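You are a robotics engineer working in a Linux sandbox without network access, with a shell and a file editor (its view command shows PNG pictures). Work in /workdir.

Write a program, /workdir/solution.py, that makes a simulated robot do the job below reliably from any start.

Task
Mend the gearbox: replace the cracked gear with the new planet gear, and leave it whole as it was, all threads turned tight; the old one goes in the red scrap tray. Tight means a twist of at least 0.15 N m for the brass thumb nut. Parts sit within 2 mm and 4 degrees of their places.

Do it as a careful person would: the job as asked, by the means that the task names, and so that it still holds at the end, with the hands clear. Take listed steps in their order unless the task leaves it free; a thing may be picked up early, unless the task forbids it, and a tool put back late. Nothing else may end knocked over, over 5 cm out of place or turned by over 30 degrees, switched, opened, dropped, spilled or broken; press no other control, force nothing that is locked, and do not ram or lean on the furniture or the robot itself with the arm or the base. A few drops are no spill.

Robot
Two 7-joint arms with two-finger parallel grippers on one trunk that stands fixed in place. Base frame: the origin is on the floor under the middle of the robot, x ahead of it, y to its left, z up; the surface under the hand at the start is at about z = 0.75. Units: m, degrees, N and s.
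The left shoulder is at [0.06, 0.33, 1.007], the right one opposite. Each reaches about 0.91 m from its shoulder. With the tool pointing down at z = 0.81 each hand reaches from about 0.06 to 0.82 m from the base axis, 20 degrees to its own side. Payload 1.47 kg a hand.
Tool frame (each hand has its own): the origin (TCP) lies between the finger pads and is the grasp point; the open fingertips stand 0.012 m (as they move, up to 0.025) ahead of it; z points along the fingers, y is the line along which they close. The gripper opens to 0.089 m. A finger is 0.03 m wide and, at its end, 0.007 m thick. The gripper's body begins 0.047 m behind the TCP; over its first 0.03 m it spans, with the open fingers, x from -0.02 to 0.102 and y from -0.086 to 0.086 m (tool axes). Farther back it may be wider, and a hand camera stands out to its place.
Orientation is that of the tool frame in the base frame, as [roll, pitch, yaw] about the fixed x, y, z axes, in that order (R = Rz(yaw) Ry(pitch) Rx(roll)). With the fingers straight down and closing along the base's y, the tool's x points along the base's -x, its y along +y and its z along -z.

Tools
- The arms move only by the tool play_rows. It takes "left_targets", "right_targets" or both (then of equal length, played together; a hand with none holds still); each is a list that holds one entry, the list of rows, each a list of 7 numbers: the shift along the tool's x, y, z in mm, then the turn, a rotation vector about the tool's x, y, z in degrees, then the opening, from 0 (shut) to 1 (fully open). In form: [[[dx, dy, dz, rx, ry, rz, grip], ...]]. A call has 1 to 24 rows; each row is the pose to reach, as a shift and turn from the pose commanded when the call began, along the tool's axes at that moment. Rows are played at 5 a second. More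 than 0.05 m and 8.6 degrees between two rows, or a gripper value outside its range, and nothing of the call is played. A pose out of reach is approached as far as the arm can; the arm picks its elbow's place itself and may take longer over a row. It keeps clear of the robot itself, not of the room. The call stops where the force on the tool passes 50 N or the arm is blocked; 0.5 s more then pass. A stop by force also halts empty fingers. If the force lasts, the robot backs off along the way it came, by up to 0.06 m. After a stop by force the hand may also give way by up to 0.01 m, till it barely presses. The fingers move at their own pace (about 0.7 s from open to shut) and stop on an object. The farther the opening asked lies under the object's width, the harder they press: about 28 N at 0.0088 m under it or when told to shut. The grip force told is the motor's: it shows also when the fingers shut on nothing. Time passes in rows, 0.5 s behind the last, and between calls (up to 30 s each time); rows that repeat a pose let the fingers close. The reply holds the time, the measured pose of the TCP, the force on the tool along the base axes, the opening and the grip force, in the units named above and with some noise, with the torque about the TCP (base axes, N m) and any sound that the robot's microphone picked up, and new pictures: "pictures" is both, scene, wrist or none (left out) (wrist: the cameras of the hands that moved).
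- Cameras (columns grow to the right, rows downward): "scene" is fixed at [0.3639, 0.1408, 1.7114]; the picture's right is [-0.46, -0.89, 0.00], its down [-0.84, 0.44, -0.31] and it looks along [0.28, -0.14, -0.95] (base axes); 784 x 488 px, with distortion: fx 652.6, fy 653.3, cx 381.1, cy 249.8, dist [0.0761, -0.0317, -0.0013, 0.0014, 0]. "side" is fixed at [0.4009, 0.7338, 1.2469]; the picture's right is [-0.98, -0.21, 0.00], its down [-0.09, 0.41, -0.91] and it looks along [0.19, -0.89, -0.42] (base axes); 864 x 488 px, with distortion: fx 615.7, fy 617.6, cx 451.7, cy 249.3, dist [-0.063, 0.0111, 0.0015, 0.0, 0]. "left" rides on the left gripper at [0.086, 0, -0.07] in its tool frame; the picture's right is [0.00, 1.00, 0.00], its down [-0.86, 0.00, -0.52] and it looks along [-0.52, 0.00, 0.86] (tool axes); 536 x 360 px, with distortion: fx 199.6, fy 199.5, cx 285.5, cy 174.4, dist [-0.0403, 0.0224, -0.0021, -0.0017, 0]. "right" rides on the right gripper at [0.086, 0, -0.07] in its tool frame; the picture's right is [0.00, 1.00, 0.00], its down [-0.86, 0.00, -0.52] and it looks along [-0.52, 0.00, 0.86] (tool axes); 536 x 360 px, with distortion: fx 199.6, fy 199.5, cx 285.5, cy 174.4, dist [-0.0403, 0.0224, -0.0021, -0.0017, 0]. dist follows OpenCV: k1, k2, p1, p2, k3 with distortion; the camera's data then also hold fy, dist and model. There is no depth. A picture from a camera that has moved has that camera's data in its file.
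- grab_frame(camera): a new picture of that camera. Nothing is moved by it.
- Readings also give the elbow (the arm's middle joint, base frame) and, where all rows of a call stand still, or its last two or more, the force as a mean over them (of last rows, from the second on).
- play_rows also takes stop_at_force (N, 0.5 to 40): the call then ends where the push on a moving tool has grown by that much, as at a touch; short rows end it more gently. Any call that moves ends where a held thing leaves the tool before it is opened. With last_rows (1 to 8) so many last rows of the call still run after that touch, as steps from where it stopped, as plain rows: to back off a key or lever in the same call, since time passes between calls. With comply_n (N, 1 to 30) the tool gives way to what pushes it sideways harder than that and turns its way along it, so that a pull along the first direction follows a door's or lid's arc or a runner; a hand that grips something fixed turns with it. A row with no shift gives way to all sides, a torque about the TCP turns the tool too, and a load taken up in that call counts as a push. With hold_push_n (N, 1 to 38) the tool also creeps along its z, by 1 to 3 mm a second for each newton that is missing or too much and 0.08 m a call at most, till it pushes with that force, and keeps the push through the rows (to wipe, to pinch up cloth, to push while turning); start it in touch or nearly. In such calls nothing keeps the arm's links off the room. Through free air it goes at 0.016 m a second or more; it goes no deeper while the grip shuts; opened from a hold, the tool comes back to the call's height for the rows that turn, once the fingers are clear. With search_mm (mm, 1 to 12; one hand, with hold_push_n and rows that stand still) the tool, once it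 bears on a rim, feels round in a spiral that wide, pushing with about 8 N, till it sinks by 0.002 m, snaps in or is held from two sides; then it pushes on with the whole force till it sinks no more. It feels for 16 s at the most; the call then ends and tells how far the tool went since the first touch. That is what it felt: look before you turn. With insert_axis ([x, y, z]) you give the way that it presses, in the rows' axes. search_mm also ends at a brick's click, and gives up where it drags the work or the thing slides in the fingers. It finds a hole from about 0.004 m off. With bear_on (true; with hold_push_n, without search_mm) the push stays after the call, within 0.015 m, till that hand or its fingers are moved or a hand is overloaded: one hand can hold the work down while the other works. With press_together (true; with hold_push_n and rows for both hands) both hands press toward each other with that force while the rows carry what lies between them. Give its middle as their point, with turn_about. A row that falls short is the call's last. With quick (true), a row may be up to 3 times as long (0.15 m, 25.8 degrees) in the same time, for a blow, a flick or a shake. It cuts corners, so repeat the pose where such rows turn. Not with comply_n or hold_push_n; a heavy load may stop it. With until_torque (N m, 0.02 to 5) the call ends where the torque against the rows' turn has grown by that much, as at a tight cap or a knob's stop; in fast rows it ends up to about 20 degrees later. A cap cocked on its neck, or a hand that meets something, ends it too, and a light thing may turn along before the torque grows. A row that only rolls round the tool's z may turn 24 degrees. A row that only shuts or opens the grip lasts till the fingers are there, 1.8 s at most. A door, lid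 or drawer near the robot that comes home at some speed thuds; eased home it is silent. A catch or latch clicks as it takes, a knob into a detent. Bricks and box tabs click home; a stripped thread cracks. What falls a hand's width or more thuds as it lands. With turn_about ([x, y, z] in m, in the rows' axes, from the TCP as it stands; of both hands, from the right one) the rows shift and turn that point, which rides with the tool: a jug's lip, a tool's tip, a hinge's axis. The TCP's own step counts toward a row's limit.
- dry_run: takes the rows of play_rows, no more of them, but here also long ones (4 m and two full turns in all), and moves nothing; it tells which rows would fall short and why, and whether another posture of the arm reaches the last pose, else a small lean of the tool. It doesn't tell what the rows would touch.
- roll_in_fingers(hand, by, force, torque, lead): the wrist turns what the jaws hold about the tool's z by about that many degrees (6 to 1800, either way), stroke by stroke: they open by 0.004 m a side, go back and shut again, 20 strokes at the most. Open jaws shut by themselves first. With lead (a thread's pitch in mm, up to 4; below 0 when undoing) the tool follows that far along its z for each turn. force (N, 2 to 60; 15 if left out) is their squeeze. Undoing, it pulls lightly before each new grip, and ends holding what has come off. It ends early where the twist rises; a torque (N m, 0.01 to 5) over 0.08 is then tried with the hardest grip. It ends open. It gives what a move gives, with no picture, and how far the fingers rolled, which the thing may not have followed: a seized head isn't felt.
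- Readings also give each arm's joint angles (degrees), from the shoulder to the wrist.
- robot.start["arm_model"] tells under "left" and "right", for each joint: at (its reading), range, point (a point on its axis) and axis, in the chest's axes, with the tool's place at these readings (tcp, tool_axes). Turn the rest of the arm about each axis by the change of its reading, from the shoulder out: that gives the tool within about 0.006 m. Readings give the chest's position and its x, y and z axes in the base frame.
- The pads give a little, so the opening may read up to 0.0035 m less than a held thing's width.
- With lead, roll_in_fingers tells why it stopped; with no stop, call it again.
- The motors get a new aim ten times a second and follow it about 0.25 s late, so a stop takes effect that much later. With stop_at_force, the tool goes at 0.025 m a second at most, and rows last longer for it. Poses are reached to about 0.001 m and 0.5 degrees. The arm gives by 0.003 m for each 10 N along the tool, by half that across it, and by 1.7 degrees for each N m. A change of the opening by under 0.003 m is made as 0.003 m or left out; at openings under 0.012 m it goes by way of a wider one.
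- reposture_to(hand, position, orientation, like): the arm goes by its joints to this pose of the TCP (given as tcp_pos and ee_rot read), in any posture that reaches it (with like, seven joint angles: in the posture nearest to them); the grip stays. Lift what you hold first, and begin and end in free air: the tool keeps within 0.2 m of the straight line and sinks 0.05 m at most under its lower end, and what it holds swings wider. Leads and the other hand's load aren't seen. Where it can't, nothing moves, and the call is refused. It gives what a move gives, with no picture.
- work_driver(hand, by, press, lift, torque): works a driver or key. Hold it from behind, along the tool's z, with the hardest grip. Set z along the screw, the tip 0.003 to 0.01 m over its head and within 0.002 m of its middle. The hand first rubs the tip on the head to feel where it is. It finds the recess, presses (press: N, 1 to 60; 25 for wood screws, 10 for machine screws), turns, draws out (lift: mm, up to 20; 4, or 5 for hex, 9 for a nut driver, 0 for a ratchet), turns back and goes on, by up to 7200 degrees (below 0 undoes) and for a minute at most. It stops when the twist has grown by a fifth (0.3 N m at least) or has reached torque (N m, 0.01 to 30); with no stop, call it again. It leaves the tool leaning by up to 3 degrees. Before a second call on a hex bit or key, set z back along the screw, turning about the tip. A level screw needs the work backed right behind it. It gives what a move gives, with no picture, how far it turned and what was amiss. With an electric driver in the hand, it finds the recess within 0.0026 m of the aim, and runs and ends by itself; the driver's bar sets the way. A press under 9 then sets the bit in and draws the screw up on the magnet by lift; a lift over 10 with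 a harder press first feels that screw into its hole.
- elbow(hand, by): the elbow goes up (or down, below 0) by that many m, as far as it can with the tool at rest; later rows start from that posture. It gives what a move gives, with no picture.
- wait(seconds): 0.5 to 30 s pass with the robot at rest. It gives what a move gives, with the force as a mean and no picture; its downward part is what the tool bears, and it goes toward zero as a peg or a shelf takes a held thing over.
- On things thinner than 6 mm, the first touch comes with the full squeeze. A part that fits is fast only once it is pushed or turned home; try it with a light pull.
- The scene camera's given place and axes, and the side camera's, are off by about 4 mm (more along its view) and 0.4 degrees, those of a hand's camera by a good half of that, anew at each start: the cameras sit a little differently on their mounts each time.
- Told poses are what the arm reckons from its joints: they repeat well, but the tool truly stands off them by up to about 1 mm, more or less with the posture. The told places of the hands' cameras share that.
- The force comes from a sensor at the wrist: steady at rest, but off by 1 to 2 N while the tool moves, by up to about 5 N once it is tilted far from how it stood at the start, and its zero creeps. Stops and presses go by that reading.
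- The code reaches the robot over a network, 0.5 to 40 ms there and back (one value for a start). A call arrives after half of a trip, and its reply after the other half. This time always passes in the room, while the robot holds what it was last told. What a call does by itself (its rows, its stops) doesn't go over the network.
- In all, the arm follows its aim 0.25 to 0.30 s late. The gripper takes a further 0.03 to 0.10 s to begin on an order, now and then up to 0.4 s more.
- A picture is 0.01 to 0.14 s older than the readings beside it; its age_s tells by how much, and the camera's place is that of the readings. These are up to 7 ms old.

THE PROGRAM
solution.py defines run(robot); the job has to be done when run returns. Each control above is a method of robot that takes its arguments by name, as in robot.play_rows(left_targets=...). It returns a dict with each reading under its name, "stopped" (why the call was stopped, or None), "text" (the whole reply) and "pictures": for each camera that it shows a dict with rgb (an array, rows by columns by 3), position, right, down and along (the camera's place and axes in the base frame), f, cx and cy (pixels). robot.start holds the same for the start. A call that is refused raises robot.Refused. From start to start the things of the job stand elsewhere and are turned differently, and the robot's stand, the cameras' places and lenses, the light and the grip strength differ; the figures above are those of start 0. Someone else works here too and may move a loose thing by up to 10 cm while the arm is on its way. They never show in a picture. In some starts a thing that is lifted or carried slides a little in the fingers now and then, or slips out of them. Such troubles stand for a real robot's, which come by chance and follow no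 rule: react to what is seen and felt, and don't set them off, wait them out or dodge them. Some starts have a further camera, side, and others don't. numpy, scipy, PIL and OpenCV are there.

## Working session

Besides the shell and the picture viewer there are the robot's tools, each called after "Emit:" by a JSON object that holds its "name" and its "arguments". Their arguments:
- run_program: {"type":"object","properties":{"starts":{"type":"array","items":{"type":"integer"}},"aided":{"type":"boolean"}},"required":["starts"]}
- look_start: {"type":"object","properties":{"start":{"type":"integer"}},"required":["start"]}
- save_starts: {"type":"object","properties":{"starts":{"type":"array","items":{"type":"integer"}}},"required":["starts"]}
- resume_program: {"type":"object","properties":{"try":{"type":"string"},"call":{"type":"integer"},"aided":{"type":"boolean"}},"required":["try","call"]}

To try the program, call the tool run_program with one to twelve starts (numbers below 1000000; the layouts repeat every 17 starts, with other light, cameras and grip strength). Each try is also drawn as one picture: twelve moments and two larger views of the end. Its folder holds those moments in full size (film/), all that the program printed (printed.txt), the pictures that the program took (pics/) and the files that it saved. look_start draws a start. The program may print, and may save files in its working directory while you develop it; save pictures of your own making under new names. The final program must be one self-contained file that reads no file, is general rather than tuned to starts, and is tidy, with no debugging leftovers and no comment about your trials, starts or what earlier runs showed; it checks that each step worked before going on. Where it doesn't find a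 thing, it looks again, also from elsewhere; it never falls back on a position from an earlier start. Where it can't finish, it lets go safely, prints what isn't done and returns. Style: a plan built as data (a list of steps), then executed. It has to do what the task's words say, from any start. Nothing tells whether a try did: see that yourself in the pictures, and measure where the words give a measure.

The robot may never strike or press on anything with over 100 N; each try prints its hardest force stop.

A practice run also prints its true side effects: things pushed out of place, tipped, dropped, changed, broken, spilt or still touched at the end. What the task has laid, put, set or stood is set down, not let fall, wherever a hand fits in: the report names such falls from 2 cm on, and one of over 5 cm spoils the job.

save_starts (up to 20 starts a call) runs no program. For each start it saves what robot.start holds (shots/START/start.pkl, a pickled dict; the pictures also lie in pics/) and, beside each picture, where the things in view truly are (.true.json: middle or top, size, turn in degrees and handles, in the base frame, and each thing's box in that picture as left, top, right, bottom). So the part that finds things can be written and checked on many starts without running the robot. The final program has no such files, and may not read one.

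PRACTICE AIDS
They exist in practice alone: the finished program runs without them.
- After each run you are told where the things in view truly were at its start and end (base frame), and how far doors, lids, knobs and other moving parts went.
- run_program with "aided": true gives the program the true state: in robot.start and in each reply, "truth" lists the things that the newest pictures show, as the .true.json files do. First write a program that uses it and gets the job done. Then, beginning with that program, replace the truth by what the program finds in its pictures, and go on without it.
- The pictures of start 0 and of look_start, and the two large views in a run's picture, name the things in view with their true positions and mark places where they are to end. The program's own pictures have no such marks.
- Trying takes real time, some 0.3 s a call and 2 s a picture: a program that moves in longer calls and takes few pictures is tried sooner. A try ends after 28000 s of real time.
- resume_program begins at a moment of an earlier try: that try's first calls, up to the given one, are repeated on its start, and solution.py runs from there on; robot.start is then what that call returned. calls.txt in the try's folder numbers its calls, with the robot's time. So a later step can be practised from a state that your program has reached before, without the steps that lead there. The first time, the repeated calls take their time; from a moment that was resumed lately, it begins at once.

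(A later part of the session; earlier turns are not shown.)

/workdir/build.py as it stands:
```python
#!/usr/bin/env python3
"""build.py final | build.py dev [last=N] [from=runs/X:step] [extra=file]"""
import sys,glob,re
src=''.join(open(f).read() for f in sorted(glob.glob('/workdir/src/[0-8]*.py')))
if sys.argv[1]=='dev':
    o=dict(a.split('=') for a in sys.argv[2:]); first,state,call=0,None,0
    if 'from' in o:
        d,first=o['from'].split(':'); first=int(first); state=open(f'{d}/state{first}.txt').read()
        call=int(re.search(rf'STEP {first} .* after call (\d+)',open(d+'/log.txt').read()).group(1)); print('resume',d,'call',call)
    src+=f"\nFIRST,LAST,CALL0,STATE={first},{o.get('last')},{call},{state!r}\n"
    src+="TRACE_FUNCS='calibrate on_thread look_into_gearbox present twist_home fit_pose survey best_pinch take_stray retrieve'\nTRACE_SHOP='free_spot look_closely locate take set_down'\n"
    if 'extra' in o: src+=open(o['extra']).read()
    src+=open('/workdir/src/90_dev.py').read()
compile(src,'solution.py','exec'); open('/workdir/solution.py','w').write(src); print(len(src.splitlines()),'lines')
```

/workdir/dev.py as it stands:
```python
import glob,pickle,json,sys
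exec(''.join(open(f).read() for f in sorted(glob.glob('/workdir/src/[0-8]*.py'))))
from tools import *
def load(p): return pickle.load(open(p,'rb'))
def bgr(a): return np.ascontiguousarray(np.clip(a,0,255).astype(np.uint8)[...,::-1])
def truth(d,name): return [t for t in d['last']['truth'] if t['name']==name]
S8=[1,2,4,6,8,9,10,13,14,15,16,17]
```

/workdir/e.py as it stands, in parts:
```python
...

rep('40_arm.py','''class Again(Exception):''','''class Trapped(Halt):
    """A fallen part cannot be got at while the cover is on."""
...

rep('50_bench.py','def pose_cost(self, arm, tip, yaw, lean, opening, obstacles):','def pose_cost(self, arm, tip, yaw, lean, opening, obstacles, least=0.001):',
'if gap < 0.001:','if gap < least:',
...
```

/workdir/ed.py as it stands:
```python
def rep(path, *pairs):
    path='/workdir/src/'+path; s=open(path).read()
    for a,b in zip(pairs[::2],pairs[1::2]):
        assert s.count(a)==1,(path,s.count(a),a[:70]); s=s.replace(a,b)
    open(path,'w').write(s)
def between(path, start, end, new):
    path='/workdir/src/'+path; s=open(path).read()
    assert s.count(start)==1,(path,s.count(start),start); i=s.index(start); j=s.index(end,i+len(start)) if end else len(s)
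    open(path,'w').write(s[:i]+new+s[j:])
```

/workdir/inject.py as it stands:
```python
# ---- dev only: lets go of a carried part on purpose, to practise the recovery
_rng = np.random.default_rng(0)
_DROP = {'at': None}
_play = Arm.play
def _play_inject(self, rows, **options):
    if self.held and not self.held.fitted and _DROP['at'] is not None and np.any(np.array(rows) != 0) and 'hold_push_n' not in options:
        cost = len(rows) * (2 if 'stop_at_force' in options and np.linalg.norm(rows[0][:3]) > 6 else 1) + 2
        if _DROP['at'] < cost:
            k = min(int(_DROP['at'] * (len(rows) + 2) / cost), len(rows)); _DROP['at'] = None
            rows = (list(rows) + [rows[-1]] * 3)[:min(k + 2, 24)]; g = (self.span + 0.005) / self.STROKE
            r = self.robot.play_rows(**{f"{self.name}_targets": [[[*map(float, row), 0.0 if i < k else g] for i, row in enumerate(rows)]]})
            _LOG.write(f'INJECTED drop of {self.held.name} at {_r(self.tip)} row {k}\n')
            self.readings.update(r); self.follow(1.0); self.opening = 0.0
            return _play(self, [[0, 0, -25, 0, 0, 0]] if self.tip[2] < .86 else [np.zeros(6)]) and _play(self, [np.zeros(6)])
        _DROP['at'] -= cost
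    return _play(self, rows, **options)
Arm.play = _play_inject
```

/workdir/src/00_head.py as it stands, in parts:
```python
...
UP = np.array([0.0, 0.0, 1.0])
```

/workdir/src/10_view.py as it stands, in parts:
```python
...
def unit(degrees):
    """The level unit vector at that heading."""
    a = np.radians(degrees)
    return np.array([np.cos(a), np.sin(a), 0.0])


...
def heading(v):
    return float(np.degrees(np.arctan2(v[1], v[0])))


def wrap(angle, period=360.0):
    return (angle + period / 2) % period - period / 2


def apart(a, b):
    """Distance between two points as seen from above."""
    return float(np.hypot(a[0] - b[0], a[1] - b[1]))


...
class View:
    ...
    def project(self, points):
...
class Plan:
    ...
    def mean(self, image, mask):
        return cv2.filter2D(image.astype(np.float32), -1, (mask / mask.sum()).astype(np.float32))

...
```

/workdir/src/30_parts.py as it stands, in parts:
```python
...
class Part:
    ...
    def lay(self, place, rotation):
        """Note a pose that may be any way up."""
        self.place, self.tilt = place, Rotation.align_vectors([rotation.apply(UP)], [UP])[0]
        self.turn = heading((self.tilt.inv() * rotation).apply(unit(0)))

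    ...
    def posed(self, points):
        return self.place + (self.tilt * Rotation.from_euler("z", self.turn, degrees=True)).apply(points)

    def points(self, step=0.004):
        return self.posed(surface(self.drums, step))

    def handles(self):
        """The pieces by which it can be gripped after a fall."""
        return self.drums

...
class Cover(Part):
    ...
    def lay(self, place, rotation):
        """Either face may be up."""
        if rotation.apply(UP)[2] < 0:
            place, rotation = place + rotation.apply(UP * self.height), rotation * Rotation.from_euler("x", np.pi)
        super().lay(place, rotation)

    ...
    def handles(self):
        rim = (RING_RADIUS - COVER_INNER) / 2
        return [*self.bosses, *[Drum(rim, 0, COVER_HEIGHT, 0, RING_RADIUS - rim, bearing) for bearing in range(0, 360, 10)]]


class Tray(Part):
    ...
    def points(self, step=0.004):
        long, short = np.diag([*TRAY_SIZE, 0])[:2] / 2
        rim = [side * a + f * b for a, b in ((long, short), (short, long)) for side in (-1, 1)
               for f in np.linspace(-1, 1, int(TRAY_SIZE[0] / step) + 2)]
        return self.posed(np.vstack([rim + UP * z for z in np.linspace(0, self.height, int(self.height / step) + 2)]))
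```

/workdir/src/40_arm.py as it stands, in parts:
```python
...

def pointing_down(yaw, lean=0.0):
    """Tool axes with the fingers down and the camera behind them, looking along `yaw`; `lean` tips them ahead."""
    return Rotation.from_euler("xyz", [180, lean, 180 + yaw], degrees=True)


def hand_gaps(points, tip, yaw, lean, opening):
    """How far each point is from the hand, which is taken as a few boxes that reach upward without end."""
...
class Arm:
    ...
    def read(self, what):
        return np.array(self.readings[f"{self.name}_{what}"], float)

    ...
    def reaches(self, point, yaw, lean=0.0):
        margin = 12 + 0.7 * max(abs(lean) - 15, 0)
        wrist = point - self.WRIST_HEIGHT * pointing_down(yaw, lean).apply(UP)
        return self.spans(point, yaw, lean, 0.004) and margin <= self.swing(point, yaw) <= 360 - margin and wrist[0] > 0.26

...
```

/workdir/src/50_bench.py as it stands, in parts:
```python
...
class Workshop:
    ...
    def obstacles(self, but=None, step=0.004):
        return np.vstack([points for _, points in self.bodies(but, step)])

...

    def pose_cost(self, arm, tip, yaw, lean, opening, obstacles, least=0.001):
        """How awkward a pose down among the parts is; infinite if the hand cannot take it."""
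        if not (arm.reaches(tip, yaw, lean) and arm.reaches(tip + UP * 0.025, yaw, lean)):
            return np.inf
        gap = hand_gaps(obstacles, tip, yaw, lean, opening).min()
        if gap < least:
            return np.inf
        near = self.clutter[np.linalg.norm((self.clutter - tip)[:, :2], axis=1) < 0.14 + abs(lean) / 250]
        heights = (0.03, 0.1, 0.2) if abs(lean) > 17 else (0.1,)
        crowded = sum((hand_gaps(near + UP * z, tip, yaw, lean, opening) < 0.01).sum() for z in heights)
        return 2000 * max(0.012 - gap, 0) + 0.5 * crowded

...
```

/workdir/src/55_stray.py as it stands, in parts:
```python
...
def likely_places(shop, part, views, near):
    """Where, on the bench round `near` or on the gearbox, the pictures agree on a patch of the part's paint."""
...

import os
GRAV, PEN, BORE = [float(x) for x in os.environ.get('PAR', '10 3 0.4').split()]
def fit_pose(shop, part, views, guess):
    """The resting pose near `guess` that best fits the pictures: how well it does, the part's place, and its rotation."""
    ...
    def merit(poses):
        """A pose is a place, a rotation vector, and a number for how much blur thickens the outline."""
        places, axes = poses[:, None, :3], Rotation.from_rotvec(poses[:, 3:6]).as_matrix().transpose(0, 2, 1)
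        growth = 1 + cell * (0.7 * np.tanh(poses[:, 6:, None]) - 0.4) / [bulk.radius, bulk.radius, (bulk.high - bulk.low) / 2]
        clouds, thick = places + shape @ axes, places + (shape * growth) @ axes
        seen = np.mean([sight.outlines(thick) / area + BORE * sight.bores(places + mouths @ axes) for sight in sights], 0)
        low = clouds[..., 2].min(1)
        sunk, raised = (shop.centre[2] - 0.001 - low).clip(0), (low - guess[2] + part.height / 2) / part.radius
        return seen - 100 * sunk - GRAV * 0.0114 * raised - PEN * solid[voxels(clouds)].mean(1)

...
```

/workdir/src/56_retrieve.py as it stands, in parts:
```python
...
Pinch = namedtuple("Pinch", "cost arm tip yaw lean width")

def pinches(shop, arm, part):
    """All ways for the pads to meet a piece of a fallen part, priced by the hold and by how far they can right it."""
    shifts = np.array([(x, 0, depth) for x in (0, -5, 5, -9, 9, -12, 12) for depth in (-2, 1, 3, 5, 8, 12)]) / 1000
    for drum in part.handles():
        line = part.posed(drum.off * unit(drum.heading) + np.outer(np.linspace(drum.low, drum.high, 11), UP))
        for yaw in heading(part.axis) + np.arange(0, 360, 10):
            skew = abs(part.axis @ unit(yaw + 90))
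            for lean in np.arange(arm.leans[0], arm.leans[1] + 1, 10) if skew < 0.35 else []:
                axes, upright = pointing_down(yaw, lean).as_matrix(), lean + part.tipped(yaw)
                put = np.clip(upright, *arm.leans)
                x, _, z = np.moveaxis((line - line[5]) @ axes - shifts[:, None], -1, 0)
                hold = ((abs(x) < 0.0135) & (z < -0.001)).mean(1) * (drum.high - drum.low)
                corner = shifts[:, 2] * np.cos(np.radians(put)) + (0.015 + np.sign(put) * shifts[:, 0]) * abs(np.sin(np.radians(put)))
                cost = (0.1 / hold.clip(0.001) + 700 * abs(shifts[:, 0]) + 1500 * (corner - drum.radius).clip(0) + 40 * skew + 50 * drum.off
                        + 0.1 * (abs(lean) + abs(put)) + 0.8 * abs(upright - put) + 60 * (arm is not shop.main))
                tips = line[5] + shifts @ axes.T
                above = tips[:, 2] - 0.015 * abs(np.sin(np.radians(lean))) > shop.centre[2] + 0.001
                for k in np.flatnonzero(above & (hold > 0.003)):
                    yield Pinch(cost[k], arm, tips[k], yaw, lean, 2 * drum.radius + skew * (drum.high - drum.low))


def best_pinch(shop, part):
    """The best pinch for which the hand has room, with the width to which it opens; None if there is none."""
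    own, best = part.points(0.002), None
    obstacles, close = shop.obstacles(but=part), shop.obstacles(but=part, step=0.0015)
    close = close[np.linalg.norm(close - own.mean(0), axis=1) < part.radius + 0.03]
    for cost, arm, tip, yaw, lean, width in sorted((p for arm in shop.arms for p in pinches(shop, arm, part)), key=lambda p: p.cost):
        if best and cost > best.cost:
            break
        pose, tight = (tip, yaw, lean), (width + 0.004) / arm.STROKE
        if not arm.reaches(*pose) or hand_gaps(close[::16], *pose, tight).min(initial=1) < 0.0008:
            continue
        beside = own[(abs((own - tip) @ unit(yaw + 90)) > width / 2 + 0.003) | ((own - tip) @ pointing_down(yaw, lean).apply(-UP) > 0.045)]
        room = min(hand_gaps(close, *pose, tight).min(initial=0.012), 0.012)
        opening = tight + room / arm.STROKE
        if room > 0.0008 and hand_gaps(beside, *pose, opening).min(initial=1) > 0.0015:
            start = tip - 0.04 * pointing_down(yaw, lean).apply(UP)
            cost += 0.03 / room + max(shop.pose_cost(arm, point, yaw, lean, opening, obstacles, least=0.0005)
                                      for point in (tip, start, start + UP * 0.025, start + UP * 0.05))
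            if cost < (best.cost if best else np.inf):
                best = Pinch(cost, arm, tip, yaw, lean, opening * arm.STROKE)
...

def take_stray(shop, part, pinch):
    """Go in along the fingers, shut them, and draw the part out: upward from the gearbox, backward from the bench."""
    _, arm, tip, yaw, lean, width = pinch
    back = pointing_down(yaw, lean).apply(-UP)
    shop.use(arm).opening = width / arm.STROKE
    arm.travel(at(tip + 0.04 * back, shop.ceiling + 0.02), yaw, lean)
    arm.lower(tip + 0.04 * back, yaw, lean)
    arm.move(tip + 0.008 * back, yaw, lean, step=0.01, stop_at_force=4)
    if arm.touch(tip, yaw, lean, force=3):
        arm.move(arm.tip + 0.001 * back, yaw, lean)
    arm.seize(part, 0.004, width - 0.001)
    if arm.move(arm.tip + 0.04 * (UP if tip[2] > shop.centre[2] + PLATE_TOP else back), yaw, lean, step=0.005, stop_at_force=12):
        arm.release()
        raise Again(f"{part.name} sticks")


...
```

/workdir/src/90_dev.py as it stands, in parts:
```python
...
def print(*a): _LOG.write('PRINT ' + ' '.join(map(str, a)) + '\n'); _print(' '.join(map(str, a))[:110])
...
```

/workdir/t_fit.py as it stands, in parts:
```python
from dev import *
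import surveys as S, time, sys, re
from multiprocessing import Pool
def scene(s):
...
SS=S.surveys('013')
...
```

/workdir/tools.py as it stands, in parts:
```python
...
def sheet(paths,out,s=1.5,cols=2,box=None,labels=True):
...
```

```bash
cd /workdir && export OMP_NUM_THREADS=1 && cat > t_pocket.py <<'E'
from t_fit import *
def one(i):
    s=SS[i]; shop,part,views=scene(s)
    g=next(likely_places(shop,part,views,s['inj'])); sc,pl,ro=fit_pose(shop,part,views,g); part.lay(pl,ro)
    shop.cover.place=None; [setattr(n,'place',None) for n in shop.nuts[1:]]
    close=shop.obstacles(but=part,step=.0015); close=close[(np.linalg.norm(close-pl,axis=1)<.05)&(close[:,2]>shop.centre[2]+.056)]
    line=part.posed(np.outer(np.linspace(.005,.015,11),UP)); out=heading(pl-shop.centre); res=[]
    for dy in range(-30,31,10):
      for flip in (0,180):
        yaw=out+dy+flip
        for lean in range(-55,26,5):
            A=pointing_down(yaw,lean).as_matrix()
            for sx in range(-15,16,2):
                for d in (-4,-2,0,2,4,6,8):
                    sh=np.array([sx,0,d])/1000; x,_,z=((line-line[5])@A-sh).T
                    hold=((abs(x)<.0145)&(z<-.0005)).mean()*10
                    if hold>=3:
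                        tip=line[5]+A@sh
                        if hand_gaps(close[::12],tip,yaw,lean,.0258/.0888).min()>0: res.append((hand_gaps(close,tip,yaw,lean,.0258/.0888).min()*1000,hold,dy,flip,lean,sx,d))
    res.sort(reverse=True)
    return f"{i} axis heading rel {wrap(heading(part.axis)-out):.0f} pocket rel {wrap(out-shop.turn-60,120):.0f} r {apart(line[5],shop.centre)*1000:.1f} z {line[5][2]*1000:.1f}\n"+'\n'.join('   '+str(np.round(r,1).tolist()) for r in res[:5])
print('\n'.join(Pool(2).map(one,[0,3,5,9])))
E
python3 t_pocket.py
```

```text
0 axis heading rel -69 pocket rel 12 r 33.7 z 812.5
   [0.8, 4.5, -10.0, 0.0, -50.0, 15.0, 0.0]
   [0.7, 3.6, -10.0, 0.0, -45.0, 15.0, 0.0]
   [0.4, 4.5, -10.0, 0.0, -45.0, 13.0, 0.0]
   [0.0, 6.4, -10.0, 0.0, -45.0, 13.0, 2.0]
   [0.0, 6.4, -10.0, 0.0, -50.0, 13.0, 2.0]
3 axis heading rel -86 pocket rel 12 r 33.2 z 812.4
   [1.4, 4.5, -10.0, 0.0, -50.0, 15.0, 0.0]
   [0.5, 3.6, -10.0, 0.0, -45.0, 15.0, 0.0]
   [0.5, 4.5, -10.0, 0.0, -45.0, 13.0, 0.0]
   [0.3, 4.5, -10.0, 0.0, -55.0, 15.0, 0.0]
   [0.3, 4.5, -10.0, 0.0, -55.0, 15.0, 2.0]
5 axis heading rel -76 pocket rel 8 r 35.0 z 814.4
   [1.4, 3.6, -10.0, 0.0, -50.0, 15.0, 0.0]
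   [1.0, 4.5, -10.0, 0.0, -40.0, 13.0, 0.0]
   [1.0, 3.6, -10.0, 0.0, -50.0, 15.0, 2.0]
   [1.0, 3.6, -10.0, 0.0, -45.0, 15.0, 2.0]
   [1.0, 3.6, -10.0, 0.0, -45.0, 15.0, 0.0]
9 axis heading rel -53 pocket rel 10 r 34.6 z 813.8
   [0.9, 4.5, 0.0, 0.0, -50.0, 15.0, 0.0]
   [0.5, 4.5, -10.0, 0.0, -50.0, 15.0, 0.0]
   [0.4, 3.6, 0.0, 0.0, -45.0, 15.0, 0.0]
   [0.3, 4.5, 0.0, 0.0, -45.0, 13.0, 0.0]
   [0.2, 4.5, 0.0, 0.0, -55.0, 15.0, 0.0]
```

```bash
cd /workdir && export OMP_NUM_THREADS=1 && python3 - <<'E'
from ed import *
rep('55_stray.py',"""import os
GRAV, PEN, BORE = [float(x) for x in os.environ.get('PAR', '10 3 0.4').split()]
""","""import os
GRAV, PEN, BORE, LIT = [float(x) for x in os.environ.get('PAR', '10 3 0.4 0.0012').split()]
""","clouds, thick = places + shape @ axes, places + (shape * growth) @ axes","clouds, thick = places + shape @ axes, places + (shape * growth) @ axes + UP * LIT")
E
time python3 t_fit.py | cut -c1-130
```

```text
0 first n r33 z0.811 guesses [5, 12, 22, 22] 0.1s tilt 35->25 err [-0.5  0.3 -0.8] sc 0.97 sc 0.94
1 second  r30 z0.842 guesses [38, 7, 53, 15] 0.1s tilt 0->25 err [ 28.5   3.9 -32. ] sc 1.07 sc 0.99
2 third n r75 z0.759 guesses [9, 121, 120, 123] 0.1s tilt 0->8 err [ 0.3 -0.7  0.1] sc 1.11 sc 0.66
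3 first n r32 z0.811 guesses [8, 13, 21, 12] 0.1s tilt 39->32 err [-0.3  0.8 -0.9] sc 0.92 sc 0.87
4 second  r30 z0.842 guesses [38, 7, 55, 15] 0.1s tilt 0->33 err [ 28.7   3.4 -31.9] sc 1.04 sc 0.99
5 first n r36 z0.811 guesses [6, 14, 21, 12] 0.1s tilt 38->46 err [-1.5 -0.5  1.7] sc 0.79 sc 0.75
6 second  r30 z0.842 guesses [41, 7, 55, 15] 0.1s tilt 0->39 err [ 31.9   3.2 -29.8] sc 0.93 sc 1.00
7 first n r36 z0.811 guesses [6, 16, 21, 15] 0.1s tilt 37->45 err [-1.6 -0.6  1.6] sc 0.80 sc 0.76
8 second  r30 z0.842 guesses [41, 7, 55, 15] 0.1s tilt 0->41 err [ 31.8   3.5 -30.4] sc 0.93 sc 0.98
9 first n r36 z0.81 guesses [14, 6, 25, 52] 0.1s tilt 21->22 err [-1.5 -1.   1.3] sc 0.93 sc 0.87
10 second  r30 z0.842 guesses [38, 7, 52, 11] 0.1s tilt 0->23 err [ 28.1   5.  -30.8] sc 1.03 sc 1.00
11 first n r84 z0.759 guesses [0, 180, 107, 156] 0.1s tilt 180->175 err [0.8 0.6 0.1] sc 1.28 sc 0.38
12 second  r30 z0.842 guesses [8, 111, 14, 25] 0.1s tilt 0->3 err [ 0.5  0.4 -0.7] sc 0.98 sc 0.63
13 third n r105 z0.759 guesses [2, 136, 172, 107] 0.1s tilt 0->9 err [ 0.5 -0.3 -0.2] sc 1.35 sc 0.03
14 second  r30 z0.842 guesses [8, 111, 14, 16] 0.1s tilt 0->5 err [ 0.5  0.5 -0.7] sc 0.98 sc 0.63
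15 second  r30 z0.842 guesses [9, 11, 109, 11] 0.1s tilt 0->9 err [ 0.2 -0.2 -0.9] sc 1.01 sc 0.99
16 second  r30 z0.842 guesses [8, 111, 16, 9] 0.1s tilt 0->7 err [ 0.5 -0.4 -0.6] sc 1.02 sc 0.63
17 second  r30 z0.842 guesses [8, 113, 235, 14] 0.1s tilt 0->6 err [ 0.2  0.5 -0.6] sc 0.99 sc 0.63
18 first n r29 z0.842 guesses [1, 16, 50, 53] 0.1s tilt 0->9 err [-0.3  0.3  0.3] sc 0.81 sc 0.86
19 second  r124 z0.759 guesses [2, 17, 121, 75] 0.1s tilt 0->13 err [ 1.3 -1.3  1.2] sc 1.31 sc 1.32
20 third n r42 z0.838 guesses [4, 20, 16, 37] 0.1s tilt 4->4 err [0.1 0.3 1. ] sc 1.03 sc 1.06
21 first n r127 z0.764 guesses [4, 137, 151, 292] 0.1s tilt 90->95 err [ 0.1 -0.6 -0.9] sc 1.02 sc -0.07
22 second  r30 z0.842 guesses [123, 7, 15, 34] 0.1s tilt 0->117 err [-15.2  95.4 -77.2] sc 1.03 sc 0.97
23 third n r30 z0.842 guesses [7, 175, 11, 157] 0.1s tilt 0->2 err [-0.  -0.3  1.5] sc 1.01 sc 0.66
24 second  r30 z0.842 guesses [124, 7, 19, 12] 0.1s tilt 0->131 err [-14.4  96.6 -76.3] sc 1.06 sc 0.99
25 third n r30 z0.842 guesses [7, 175, 11, 157] 0.1s tilt 0->4 err [-0.   0.1  1.6] sc 0.99 sc 0.67
26 second  r30 z0.842 guesses [124, 7, 19, 12] 0.1s tilt 0->109 err [-16.   95.6 -77.7] sc 1.10 sc 0.97
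27 third n r30 z0.842 guesses [7, 175, 11, 157] 0.1s tilt 0->1 err [0.  0.  1.5] sc 1.00 sc 0.67
28 second  r30 z0.842 guesses [124, 7, 19, 12] 0.1s tilt 0->130 err [-14.4  96.7 -76.1] sc 1.07 sc 0.96
29 third n r30 z0.842 guesses [7, 171, 11, 169] 0.1s tilt 0->0 err [ 0.1 -0.3  1.4] sc 0.99 sc 0.72
30 second  r30 z0.842 guesses [123, 7, 19, 16] 0.1s tilt 0->108 err [-15.4  95.4 -77.5] sc 1.05 sc 0.95
31 third n r30 z0.842 guesses [7, 175, 12, 12] 0.1s tilt 0->3 err [-0.  -0.1  1.5] sc 1.01 sc 0.68
32 first n r31 z0.842 guesses [8, 20, 12, 11] 0.1s tilt 0->8 err [-0.4 -0.6  0.3] sc 0.92 sc 0.94
33 second  r30 z0.842 guesses [8, 15, 50, 11] 0.1s tilt 0->6 err [-0.2 -0.4 -0.1] sc 0.97 sc 0.94
34 third n r30 z0.842 guesses [7, 11, 35, 60] 0.1s tilt 0->2 err [-0.6 -0.6  1.8] sc 0.99 sc 0.96
35 first n r118 z0.759 guesses [3, 14, 196, 182] 0.1s tilt 0->9 err [-0.7 -0.5  0.2] sc 1.37 sc 1.38
36 second  r106 z0.759 guesses [1, 143, 90, 183] 0.1s tilt 0->2 err [-0.4 -0.5 -0.4] sc 1.37 sc -0.04
37 first n r122 z0.764 guesses [4, 65, 56, 64] 0.1s tilt 90->92 err [-0.5 -0.8 -1. ] sc 1.05 sc 0.51
38 second  r110 z0.759 guesses [1, 184, 231, 169] 0.1s tilt 0->6 err [-1.7 -1.1  0.3] sc 1.37 sc 0.79
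39 third n r85 z0.759 guesses [5, 223, 221, 239] 0.1s tilt 0->11 err [-1.6 -1.8  0.8] sc 1.44 sc 0.65
40 cracked r164 z0.766 guesses [7, 214, 188, 154] 0.1s tilt 134->129 err [-1.5 -0.6  0.3] sc 0.38 sc 0.38
41 new gea r97 z0.762 guesses [4, 84, 103, 254] 0.1s tilt 0->3 err [-1.2 -1.2  0.3] sc 0.86 sc 0.52
42 cover r85 z0.794 guesses [10, 76, 225, 90] 0.1s tilt 44->44 err [-1.3 -0.6 -0.4] sc 1.83 sc -0.01
43 first n r26 z0.843 guesses [6, 262, 12, 15] 0.1s tilt 3->6 err [ 0.5  1.5 -0. ] sc 0.92 sc 0.14
44 second  r48 z0.837 guesses [6, 15, 31, 19] 0.1s tilt 2->1 err [0.4 1.8 0.9] sc 1.11 sc 1.09
45 third n r84 z0.759 guesses [8, 15, 99, 81] 0.1s tilt 0->12 err [1.7 1.  0.3] sc 1.27 sc 1.28
46 first n r31 z0.842 guesses [4, 15, 263, 43] 0.1s tilt 0->10 err [ 0.  -0.1  0.1] sc 0.91 sc 0.95
47 second  r30 z0.842 guesses [8, 15, 24, 11] 0.1s tilt 0->7 err [-0.4 -0.1  0. ] sc 1.01 sc 1.00
48 third n r30 z0.842 guesses [8, 12, 11, 162] 0.1s tilt 0->1 err [-0.9  0.7  1.8] sc 1.00 sc 0.98
49 first n r58 z0.764 guesses [6, 21, 197, 174] 0.1s tilt 90->92 err [-1.  -1.5 -1.1] sc 0.59 sc 0.70
50 second  r30 z0.842 guesses [8, 17, 24, 93] 0.1s tilt 0->10 err [ 0.7 -0.4 -0.2] sc 0.98 sc 0.92
51 third n r89 z0.759 guesses [6, 12, 102, 213] 0.1s tilt 180->173 err [-0.4 -1.2  1. ] sc 1.13 sc 1.15
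52 first n r58 z0.764 guesses [8, 137, 21, 11] 0.1s tilt 90->91 err [-1.1 -1.1 -1.2] sc 0.59 sc 0.44
53 second  r30 z0.842 guesses [8, 111, 10, 93] 0.1s tilt 0->7 err [ 0.5 -0.9 -0.4] sc 1.00 sc 1.00
54 first n r58 z0.764 guesses [7, 137, 21, 233] 0.1s tilt 90->92 err [-0.7 -1.3 -1.2] sc 0.58 sc 0.50
55 second  r30 z0.842 guesses [8, 111, 17, 27] 0.1s tilt 0->4 err [ 0.6 -0.4 -0.6] sc 0.96 sc 1.01
56 first n r58 z0.764 guesses [8, 137, 21, 11] 0.1s tilt 90->93 err [-1.2 -0.8 -0.9] sc 0.59 sc 0.51
57 second  r30 z0.842 guesses [8, 111, 15, 24] 0.1s tilt 0->7 err [ 0.1 -1.  -0.2] sc 0.99 sc 1.02
58 first n r58 z0.764 guesses [8, 137, 21, 11] 0.1s tilt 90->91 err [-1.2 -1.2 -1.3] sc 0.59 sc 0.46
59 second  r30 z0.842 guesses [111, 8, 15, 213] 0.1s tilt 0->177 err [-73.7 -12.5 -82.8] sc 1.00 sc 0.97
real	1m42.372s
user	3m4.831s
sys	0m15.351s
```

```bash
cd /workdir && export OMP_NUM_THREADS=1 && cat > t_false.py <<'E'
from t_fit import *
ims=[]
for i,k in eval(sys.argv[1]):
    s=SS[i]; shop,part,views=scene(s); g=list(likely_places(shop,part,views,s['inj']))[k]
    sc,pl,ro=fit_pose(shop,part,views,g); part.lay(pl,ro)
    for v in views:
        u,w=v.project(g).round().astype(int); h=40; u=np.clip(u,-50,580); w=np.clip(w,-50,400)
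        im=cv2.copyMakeBorder(bgr(v.rgb),99,99,99,99,0)[w+99-h:w+99+h,u+99-h:u+99+h]; im=cv2.resize(im,(240,240),interpolation=cv2.INTER_CUBIC)
        for p in (v.project(part.points(.005))-[u-h-.5,w-h-.5])*3: cv2.circle(im,tuple(p.astype(int)),0,(255,0,255),-1)
        cv2.putText(im,f'{i}/{k} {sc:.2f}',(4,16),0,0.5,(0,255,255),1); ims.append(im)
sheet(ims,'v/a.png',s=1,cols=8)
E
python3 t_false.py "[(12,1),(38,1),(2,1),(23,1),(40,0),(40,1),(49,0),(41,1)]"
```

```text
(no output)
```

View /workdir/v/a.png

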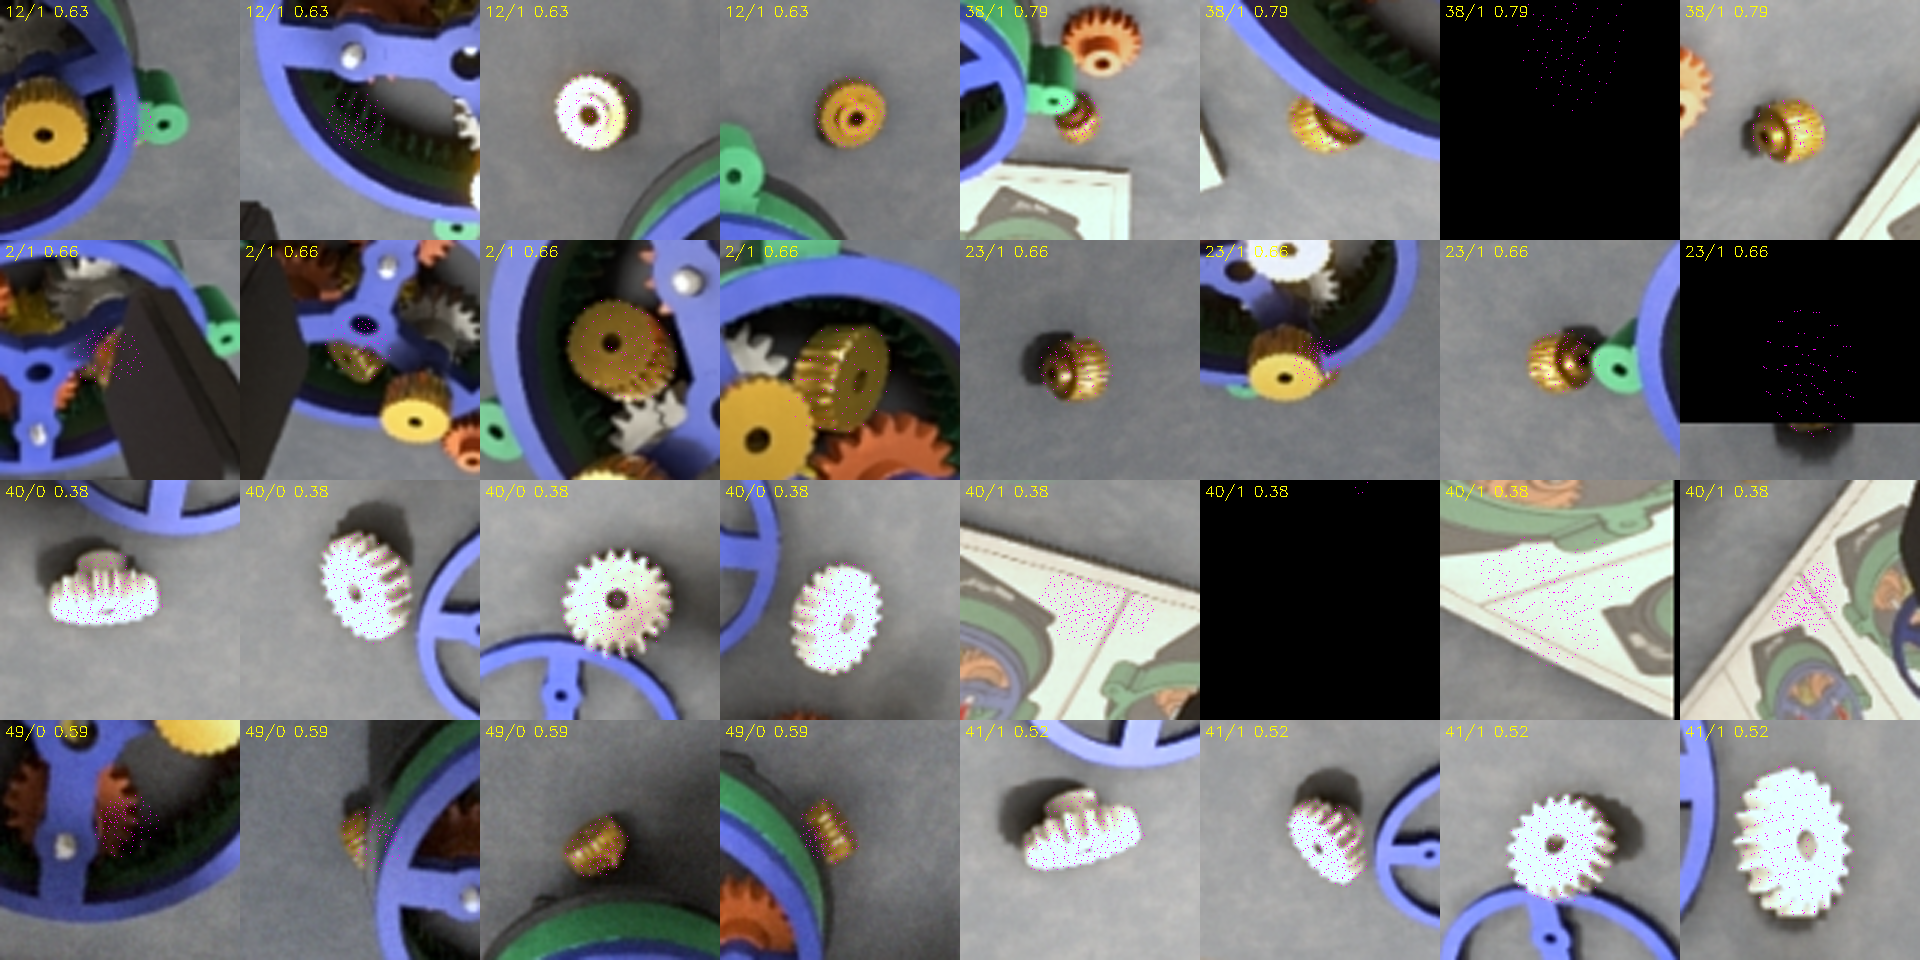

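```bash
cd /workdir && export OMP_NUM_THREADS=1 && sed -i 's/^import surveys as S, time, sys, re/import surveys as S, time, sys, re, os/' t_fit.py && python3 - <<'E'
from ed import *
rep('40_arm.py','def pointing_down(','@lru_cache(maxsize=4096)\ndef pointing_down(')
between('56_retrieve.py','def pinches(','def take_stray','''def pinches(shop, arm, part):
    """All ways for the pads to meet a piece of a fallen part, priced by the hold and by how far they can right it."""
    shifts = np.array([(x, 0, depth) for x in (0, -5, 5, -9, 9, -12, 12, -14, 14) for depth in (-2, 0, 2, 5, 8, 12)]) / 1000
    for drum in part.handles():
        line = part.posed(drum.off * unit(drum.heading) + np.outer(np.linspace(drum.low, drum.high, 11), UP))
        for yaw in heading(part.axis) + np.arange(0, 360, 10):
            skew, tipped = abs(part.axis @ unit(yaw + 90)), part.tipped(yaw)
            width = 2 * drum.radius * np.sqrt(1 - skew ** 2) + skew * (drum.high - drum.low)
            for lean in range(arm.leans[0], arm.leans[1] + 1, 5) if skew < 0.75 else []:
                axes, put = pointing_down(yaw, lean).as_matrix(), np.clip(lean + tipped, *arm.leans)
                x, _, z = np.moveaxis((line - line[5]) @ axes - shifts[:, None], -1, 0)
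                hold = ((abs(x) < 0.0147) & (z < -0.0005)).mean(1) * (drum.high - drum.low)
                corner = shifts[:, 2] * np.cos(np.radians(put)) + (0.015 + np.sign(put) * shifts[:, 0]) * abs(np.sin(np.radians(put)))
                cost = (0.1 / hold.clip(0.001) + 700 * abs(shifts[:, 0]) + 1500 * (corner - drum.radius).clip(0)
                        + 150 * skew ** 2 + 50 * drum.off + 0.1 * (abs(lean) + abs(put)) + 0.8 * abs(lean + tipped - put)
                        + 60 * (arm is not shop.main))
                tips = line[5] + shifts @ axes.T
                above = tips[:, 2] - 0.015 * abs(np.sin(np.radians(lean))) > shop.centre[2] + 0.001
                for k in np.flatnonzero(above & (hold > 0.003)):
                    yield Pinch(cost[k], arm, tips[k], yaw, lean, width)


def best_pinch(shop, part):
    """The best pinch for which the hand has room, with the width to which it opens; None if there is none."""
    own, best = part.points(0.002), None
    obstacles, close = shop.obstacles(but=part), shop.obstacles(but=part, step=0.0015)
    close = close[np.linalg.norm(close - own.mean(0), axis=1) < part.radius + 0.03]
    for cost, arm, tip, yaw, lean, width in sorted((p for arm in shop.arms for p in pinches(shop, arm, part)), key=lambda p: p.cost):
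        if best and cost > best.cost:
            break
        pose, tight = (tip, yaw, lean), (width + 0.002) / arm.STROKE
        if any(hand_gaps(close[::every], *pose, tight).min(initial=1) == 0 for every in (101, 11)) or not arm.reaches(*pose):
            continue
        beside = own[(abs((own - tip) @ unit(yaw + 90)) > width / 2 + 0.003) | ((own - tip) @ pointing_down(yaw, lean).apply(-UP) > 0.045)]
        room = min(hand_gaps(close, *pose, tight).min(initial=0.013), 0.013)
        opening = tight + room / arm.STROKE
        if room > 0 and hand_gaps(beside, *pose, opening).min(initial=1) > 0.0015:
            start = tip - 0.04 * pointing_down(yaw, lean).apply(UP)
            cost += 0.06 / (room + 0.001) + max(shop.pose_cost(arm, point, yaw, lean, opening, obstacles, least=0)
                                                for point in (tip, start, start + UP * 0.025, start + UP * 0.05))
            if cost < (best.cost if best else np.inf):
                best = Pinch(cost, arm, tip, yaw, lean, opening * arm.STROKE)
    return best


''')
rep('50_bench.py','if gap < least:','if gap <= least:')
E
PINCH=1 python3 t_fit.py 40 41 42 49 11 0 3 5 9 20 21 43 44| cut -c1-130
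```

```text
40 cracked r164 z0.766 guesses [7, 63, 217, 191] 0.1s tilt 134->139 err [-1.1 -0.3 -0.5] sc 0.63 sc -0.03
    cost 77 left d[-5.  0.  5.] swing 34 lean 25 tipped -139 w53 0.7s
41 new gea r97 z0.762 guesses [4, 84, 103, 254] 0.1s tilt 0->1 err [-1.2 -1.1 -0.2] sc 0.86 sc 0.52
    cost 19 left d[-0.  0. -8.] swing 249 lean 0 tipped 1 w33 1.8s
42 cover r85 z0.794 guesses [10, 76, 225, 90] 0.1s tilt 44->44 err [-1.4 -0.5 -0.6] sc 1.82 sc 0.23
    cost 29 left d[-1. 52. -1.] swing 130 lean -40 tipped 44 w24 6.5s
49 first n r58 z0.764 guesses [6, 21, 197, 174] 0.1s tilt 90->93 err [-1.  -1.2 -1. ] sc 0.59 sc 0.69
    cost 120 left d[14. -0.  2.] swing 236 lean 15 tipped -93 w29 0.8s
11 first n r84 z0.759 guesses [0, 180, 156, 107] 0.1s tilt 180->174 err [0.9 0.7 0.4] sc 1.29 sc 0.37
    cost 147 left d[5. 0. 2.] swing 243 lean 0 tipped 174 w38 8.9s
0 first n r33 z0.811 guesses [5, 13, 15, 21] 0.1s tilt 35->23 err [-0.2  0.1 -1.1] sc 0.82 sc 0.77 None 5.4s
3 first n r32 z0.811 guesses [8, 11, 51, 21] 0.1s tilt 39->35 err [-0.1  1.1 -0.8] sc 0.78 sc 0.72
    cost 142 left d[14.  0. -0.] swing 88 lean -45 tipped 7 w27 5.1s
5 first n r36 z0.811 guesses [6, 14, 21, 15] 0.1s tilt 38->43 err [-1.4 -0.2  1.4] sc 0.73 sc 0.67
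    cost 146 left d[14. -0. -0.] swing 77 lean -40 tipped 25 w27 4.9s
9 first n r36 z0.81 guesses [8, 11, 21, 41] 0.1s tilt 21->24 err [-1.2 -1.2  1.6] sc 0.77 sc 0.68
    cost 113 left d[14.  0.  2.] swing 89 lean -50 tipped 19 w27 5.2s
20 third n r42 z0.838 guesses [4, 19, 16, 28] 0.1s tilt 4->2 err [0.1 0.1 1. ] sc 0.95 sc 1.01
    cost 37 left d[-14.   0.   2.] swing 279 lean 0 tipped 2 w34 37.2s
21 first n r127 z0.764 guesses [4, 137, 151, 292] 0.1s tilt 90->96 err [ 0.2 -0.8 -0.9] sc 1.02 sc -0.07
    cost 42 left d[ 0. -0.  2.] swing 295 lean 20 tipped -96 w38 0.1s
43 first n r26 z0.843 guesses [12, 10, 262, 262] 0.1s tilt 3->5 err [ 0.6  1.3 -0.1] sc 0.89 sc 0.84
    cost 29 left d[ 0. -0.  2.] swing 181 lean -5 tipped 5 w34 37.5s
44 second  r48 z0.837 guesses [12, 9, 31, 11] 0.1s tilt 2->4 err [0.3 2.  0.9] sc 0.89 sc 0.83
    cost 33 left d[5. 0. 2.] swing 346 lean 0 tipped 4 w33 36.9s
```

```bash
cd /workdir && export OMP_NUM_THREADS=1 && python3 - <<'E'
from ed import *
between('56_retrieve.py','def best_pinch(','def take_stray','''def best_pinch(shop, part):
    """The best pinch for which the hand has room, with the width to which it opens; None if there is none."""
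    own, best, least = part.points(0.002), None, np.inf
    obstacles, close = shop.obstacles(but=part), shop.obstacles(but=part, step=0.0015)
    close = close[np.linalg.norm(close - own.mean(0), axis=1) < part.radius + 0.03]
    for cost, arm, tip, yaw, lean, width in sorted((p for arm in shop.arms for p in pinches(shop, arm, part)), key=lambda p: p.cost):
        if cost > least:
            break
        pose, tight = (tip, yaw, lean), (width + 0.002) / arm.STROKE
        for every in (101, 11, 1):
            room = hand_gaps(close[::every], *pose, tight).min(initial=0.013)
            total = cost + 2000 * (0.013 - room) + 0.04 / (room + 0.001) if room else np.inf
            if total >= least:
                break
        else:
            opening, back = tight + room / arm.STROKE, pointing_down(yaw, lean).apply(-UP)
            beside = own[(abs((own - tip) @ unit(yaw + 90)) > width / 2 + 0.003) | ((own - tip) @ back > 0.045)]
            if arm.reaches(*pose) and hand_gaps(beside, *pose, opening).min(initial=1) > 0.0015:
                way = [tip, *(tip + 0.04 * back + UP * height for height in (0, 0.025, 0.05))]
                costs = [shop.pose_cost(arm, point, yaw, lean, opening, obstacles, wanted=0) for point in way]
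                if total + max(costs) < least:
                    best, least = Pinch(cost, arm, tip, yaw, lean, opening * arm.STROKE), total + max(costs)
    return best


''')
rep('50_bench.py','obstacles, least=0.001):','obstacles, wanted=0.012):','if gap <= least:','if gap <= wanted / 12:','max(0.012 - gap, 0)','max(wanted - gap, 0)')
E
PINCH=1 python3 t_fit.py 40 42 49 11 3 5 20 21 43 44| cut -c1-130 | grep cost
cat > x_drop.py <<'E'
exec(open('/workdir/inject.py').read()) if False else None
E
cat inject.py > x_drop.py; cat >> x_drop.py <<'E'
_SEED = 1
_CHANCE = dict(take_off_nut=(0.7, 16), take_off_cover=(0.5, 22), scrap_cracked_gear=(0.7, 20), fit_new_gear=(0.7, 28), fit_cover=(0.5, 20), screw_on_nut=(0.4, 26))
_done = set()
def _wrap(name, p, span):
    f = globals()[name]
    def g(shop, *a):
        if (name, a) not in _done:
            _done.add((name, a)); r = np.random.default_rng([_SEED, int(shop.centre[0] * 200), int(abs(shop.centre[1]) * 200), len(name), *a])
            _DROP['at'] = r.uniform(0, span) if r.uniform() < p else None
        try: return f(shop, *a)
        finally: _DROP['at'] = None
    g.__name__ = name; globals()['dev_' + name] = g
for _k, _v in _CHANCE.items(): _wrap(_k, *_v)
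E
./build.py dev last=8 extra=x_drop.py
```

```text
    cost 72 left d[-5. -0.  5.] swing 24 lean 25 tipped -139 w56 0.2s
    cost 25 left d[-1. 52. -1.] swing 130 lean -40 tipped 44 w24 4.3s
    cost 58 left d[14. -0.  2.] swing 236 lean 15 tipped -93 w29 0.7s
    cost 129 left d[0. 0. 0.] swing 84 lean -5 tipped -174 w38 2.4s
    cost 87 left d[14.  0. -0.] swing 88 lean -45 tipped 7 w27 4.9s
    cost 90 left d[14. -0. -0.] swing 77 lean -40 tipped 25 w27 4.7s
    cost 26 left d[-14.   0.   2.] swing 279 lean 0 tipped 2 w34 2.8s
    cost 37 left d[ 0. -0.  2.] swing 295 lean 20 tipped -96 w38 0.1s
    cost 16 left d[ 0. -0.  2.] swing 191 lean -5 tipped 5 w33 1.7s
    cost 20 left d[5. 0. 2.] swing 346 lean 0 tipped 4 w33 2.1s
1808 lines
```

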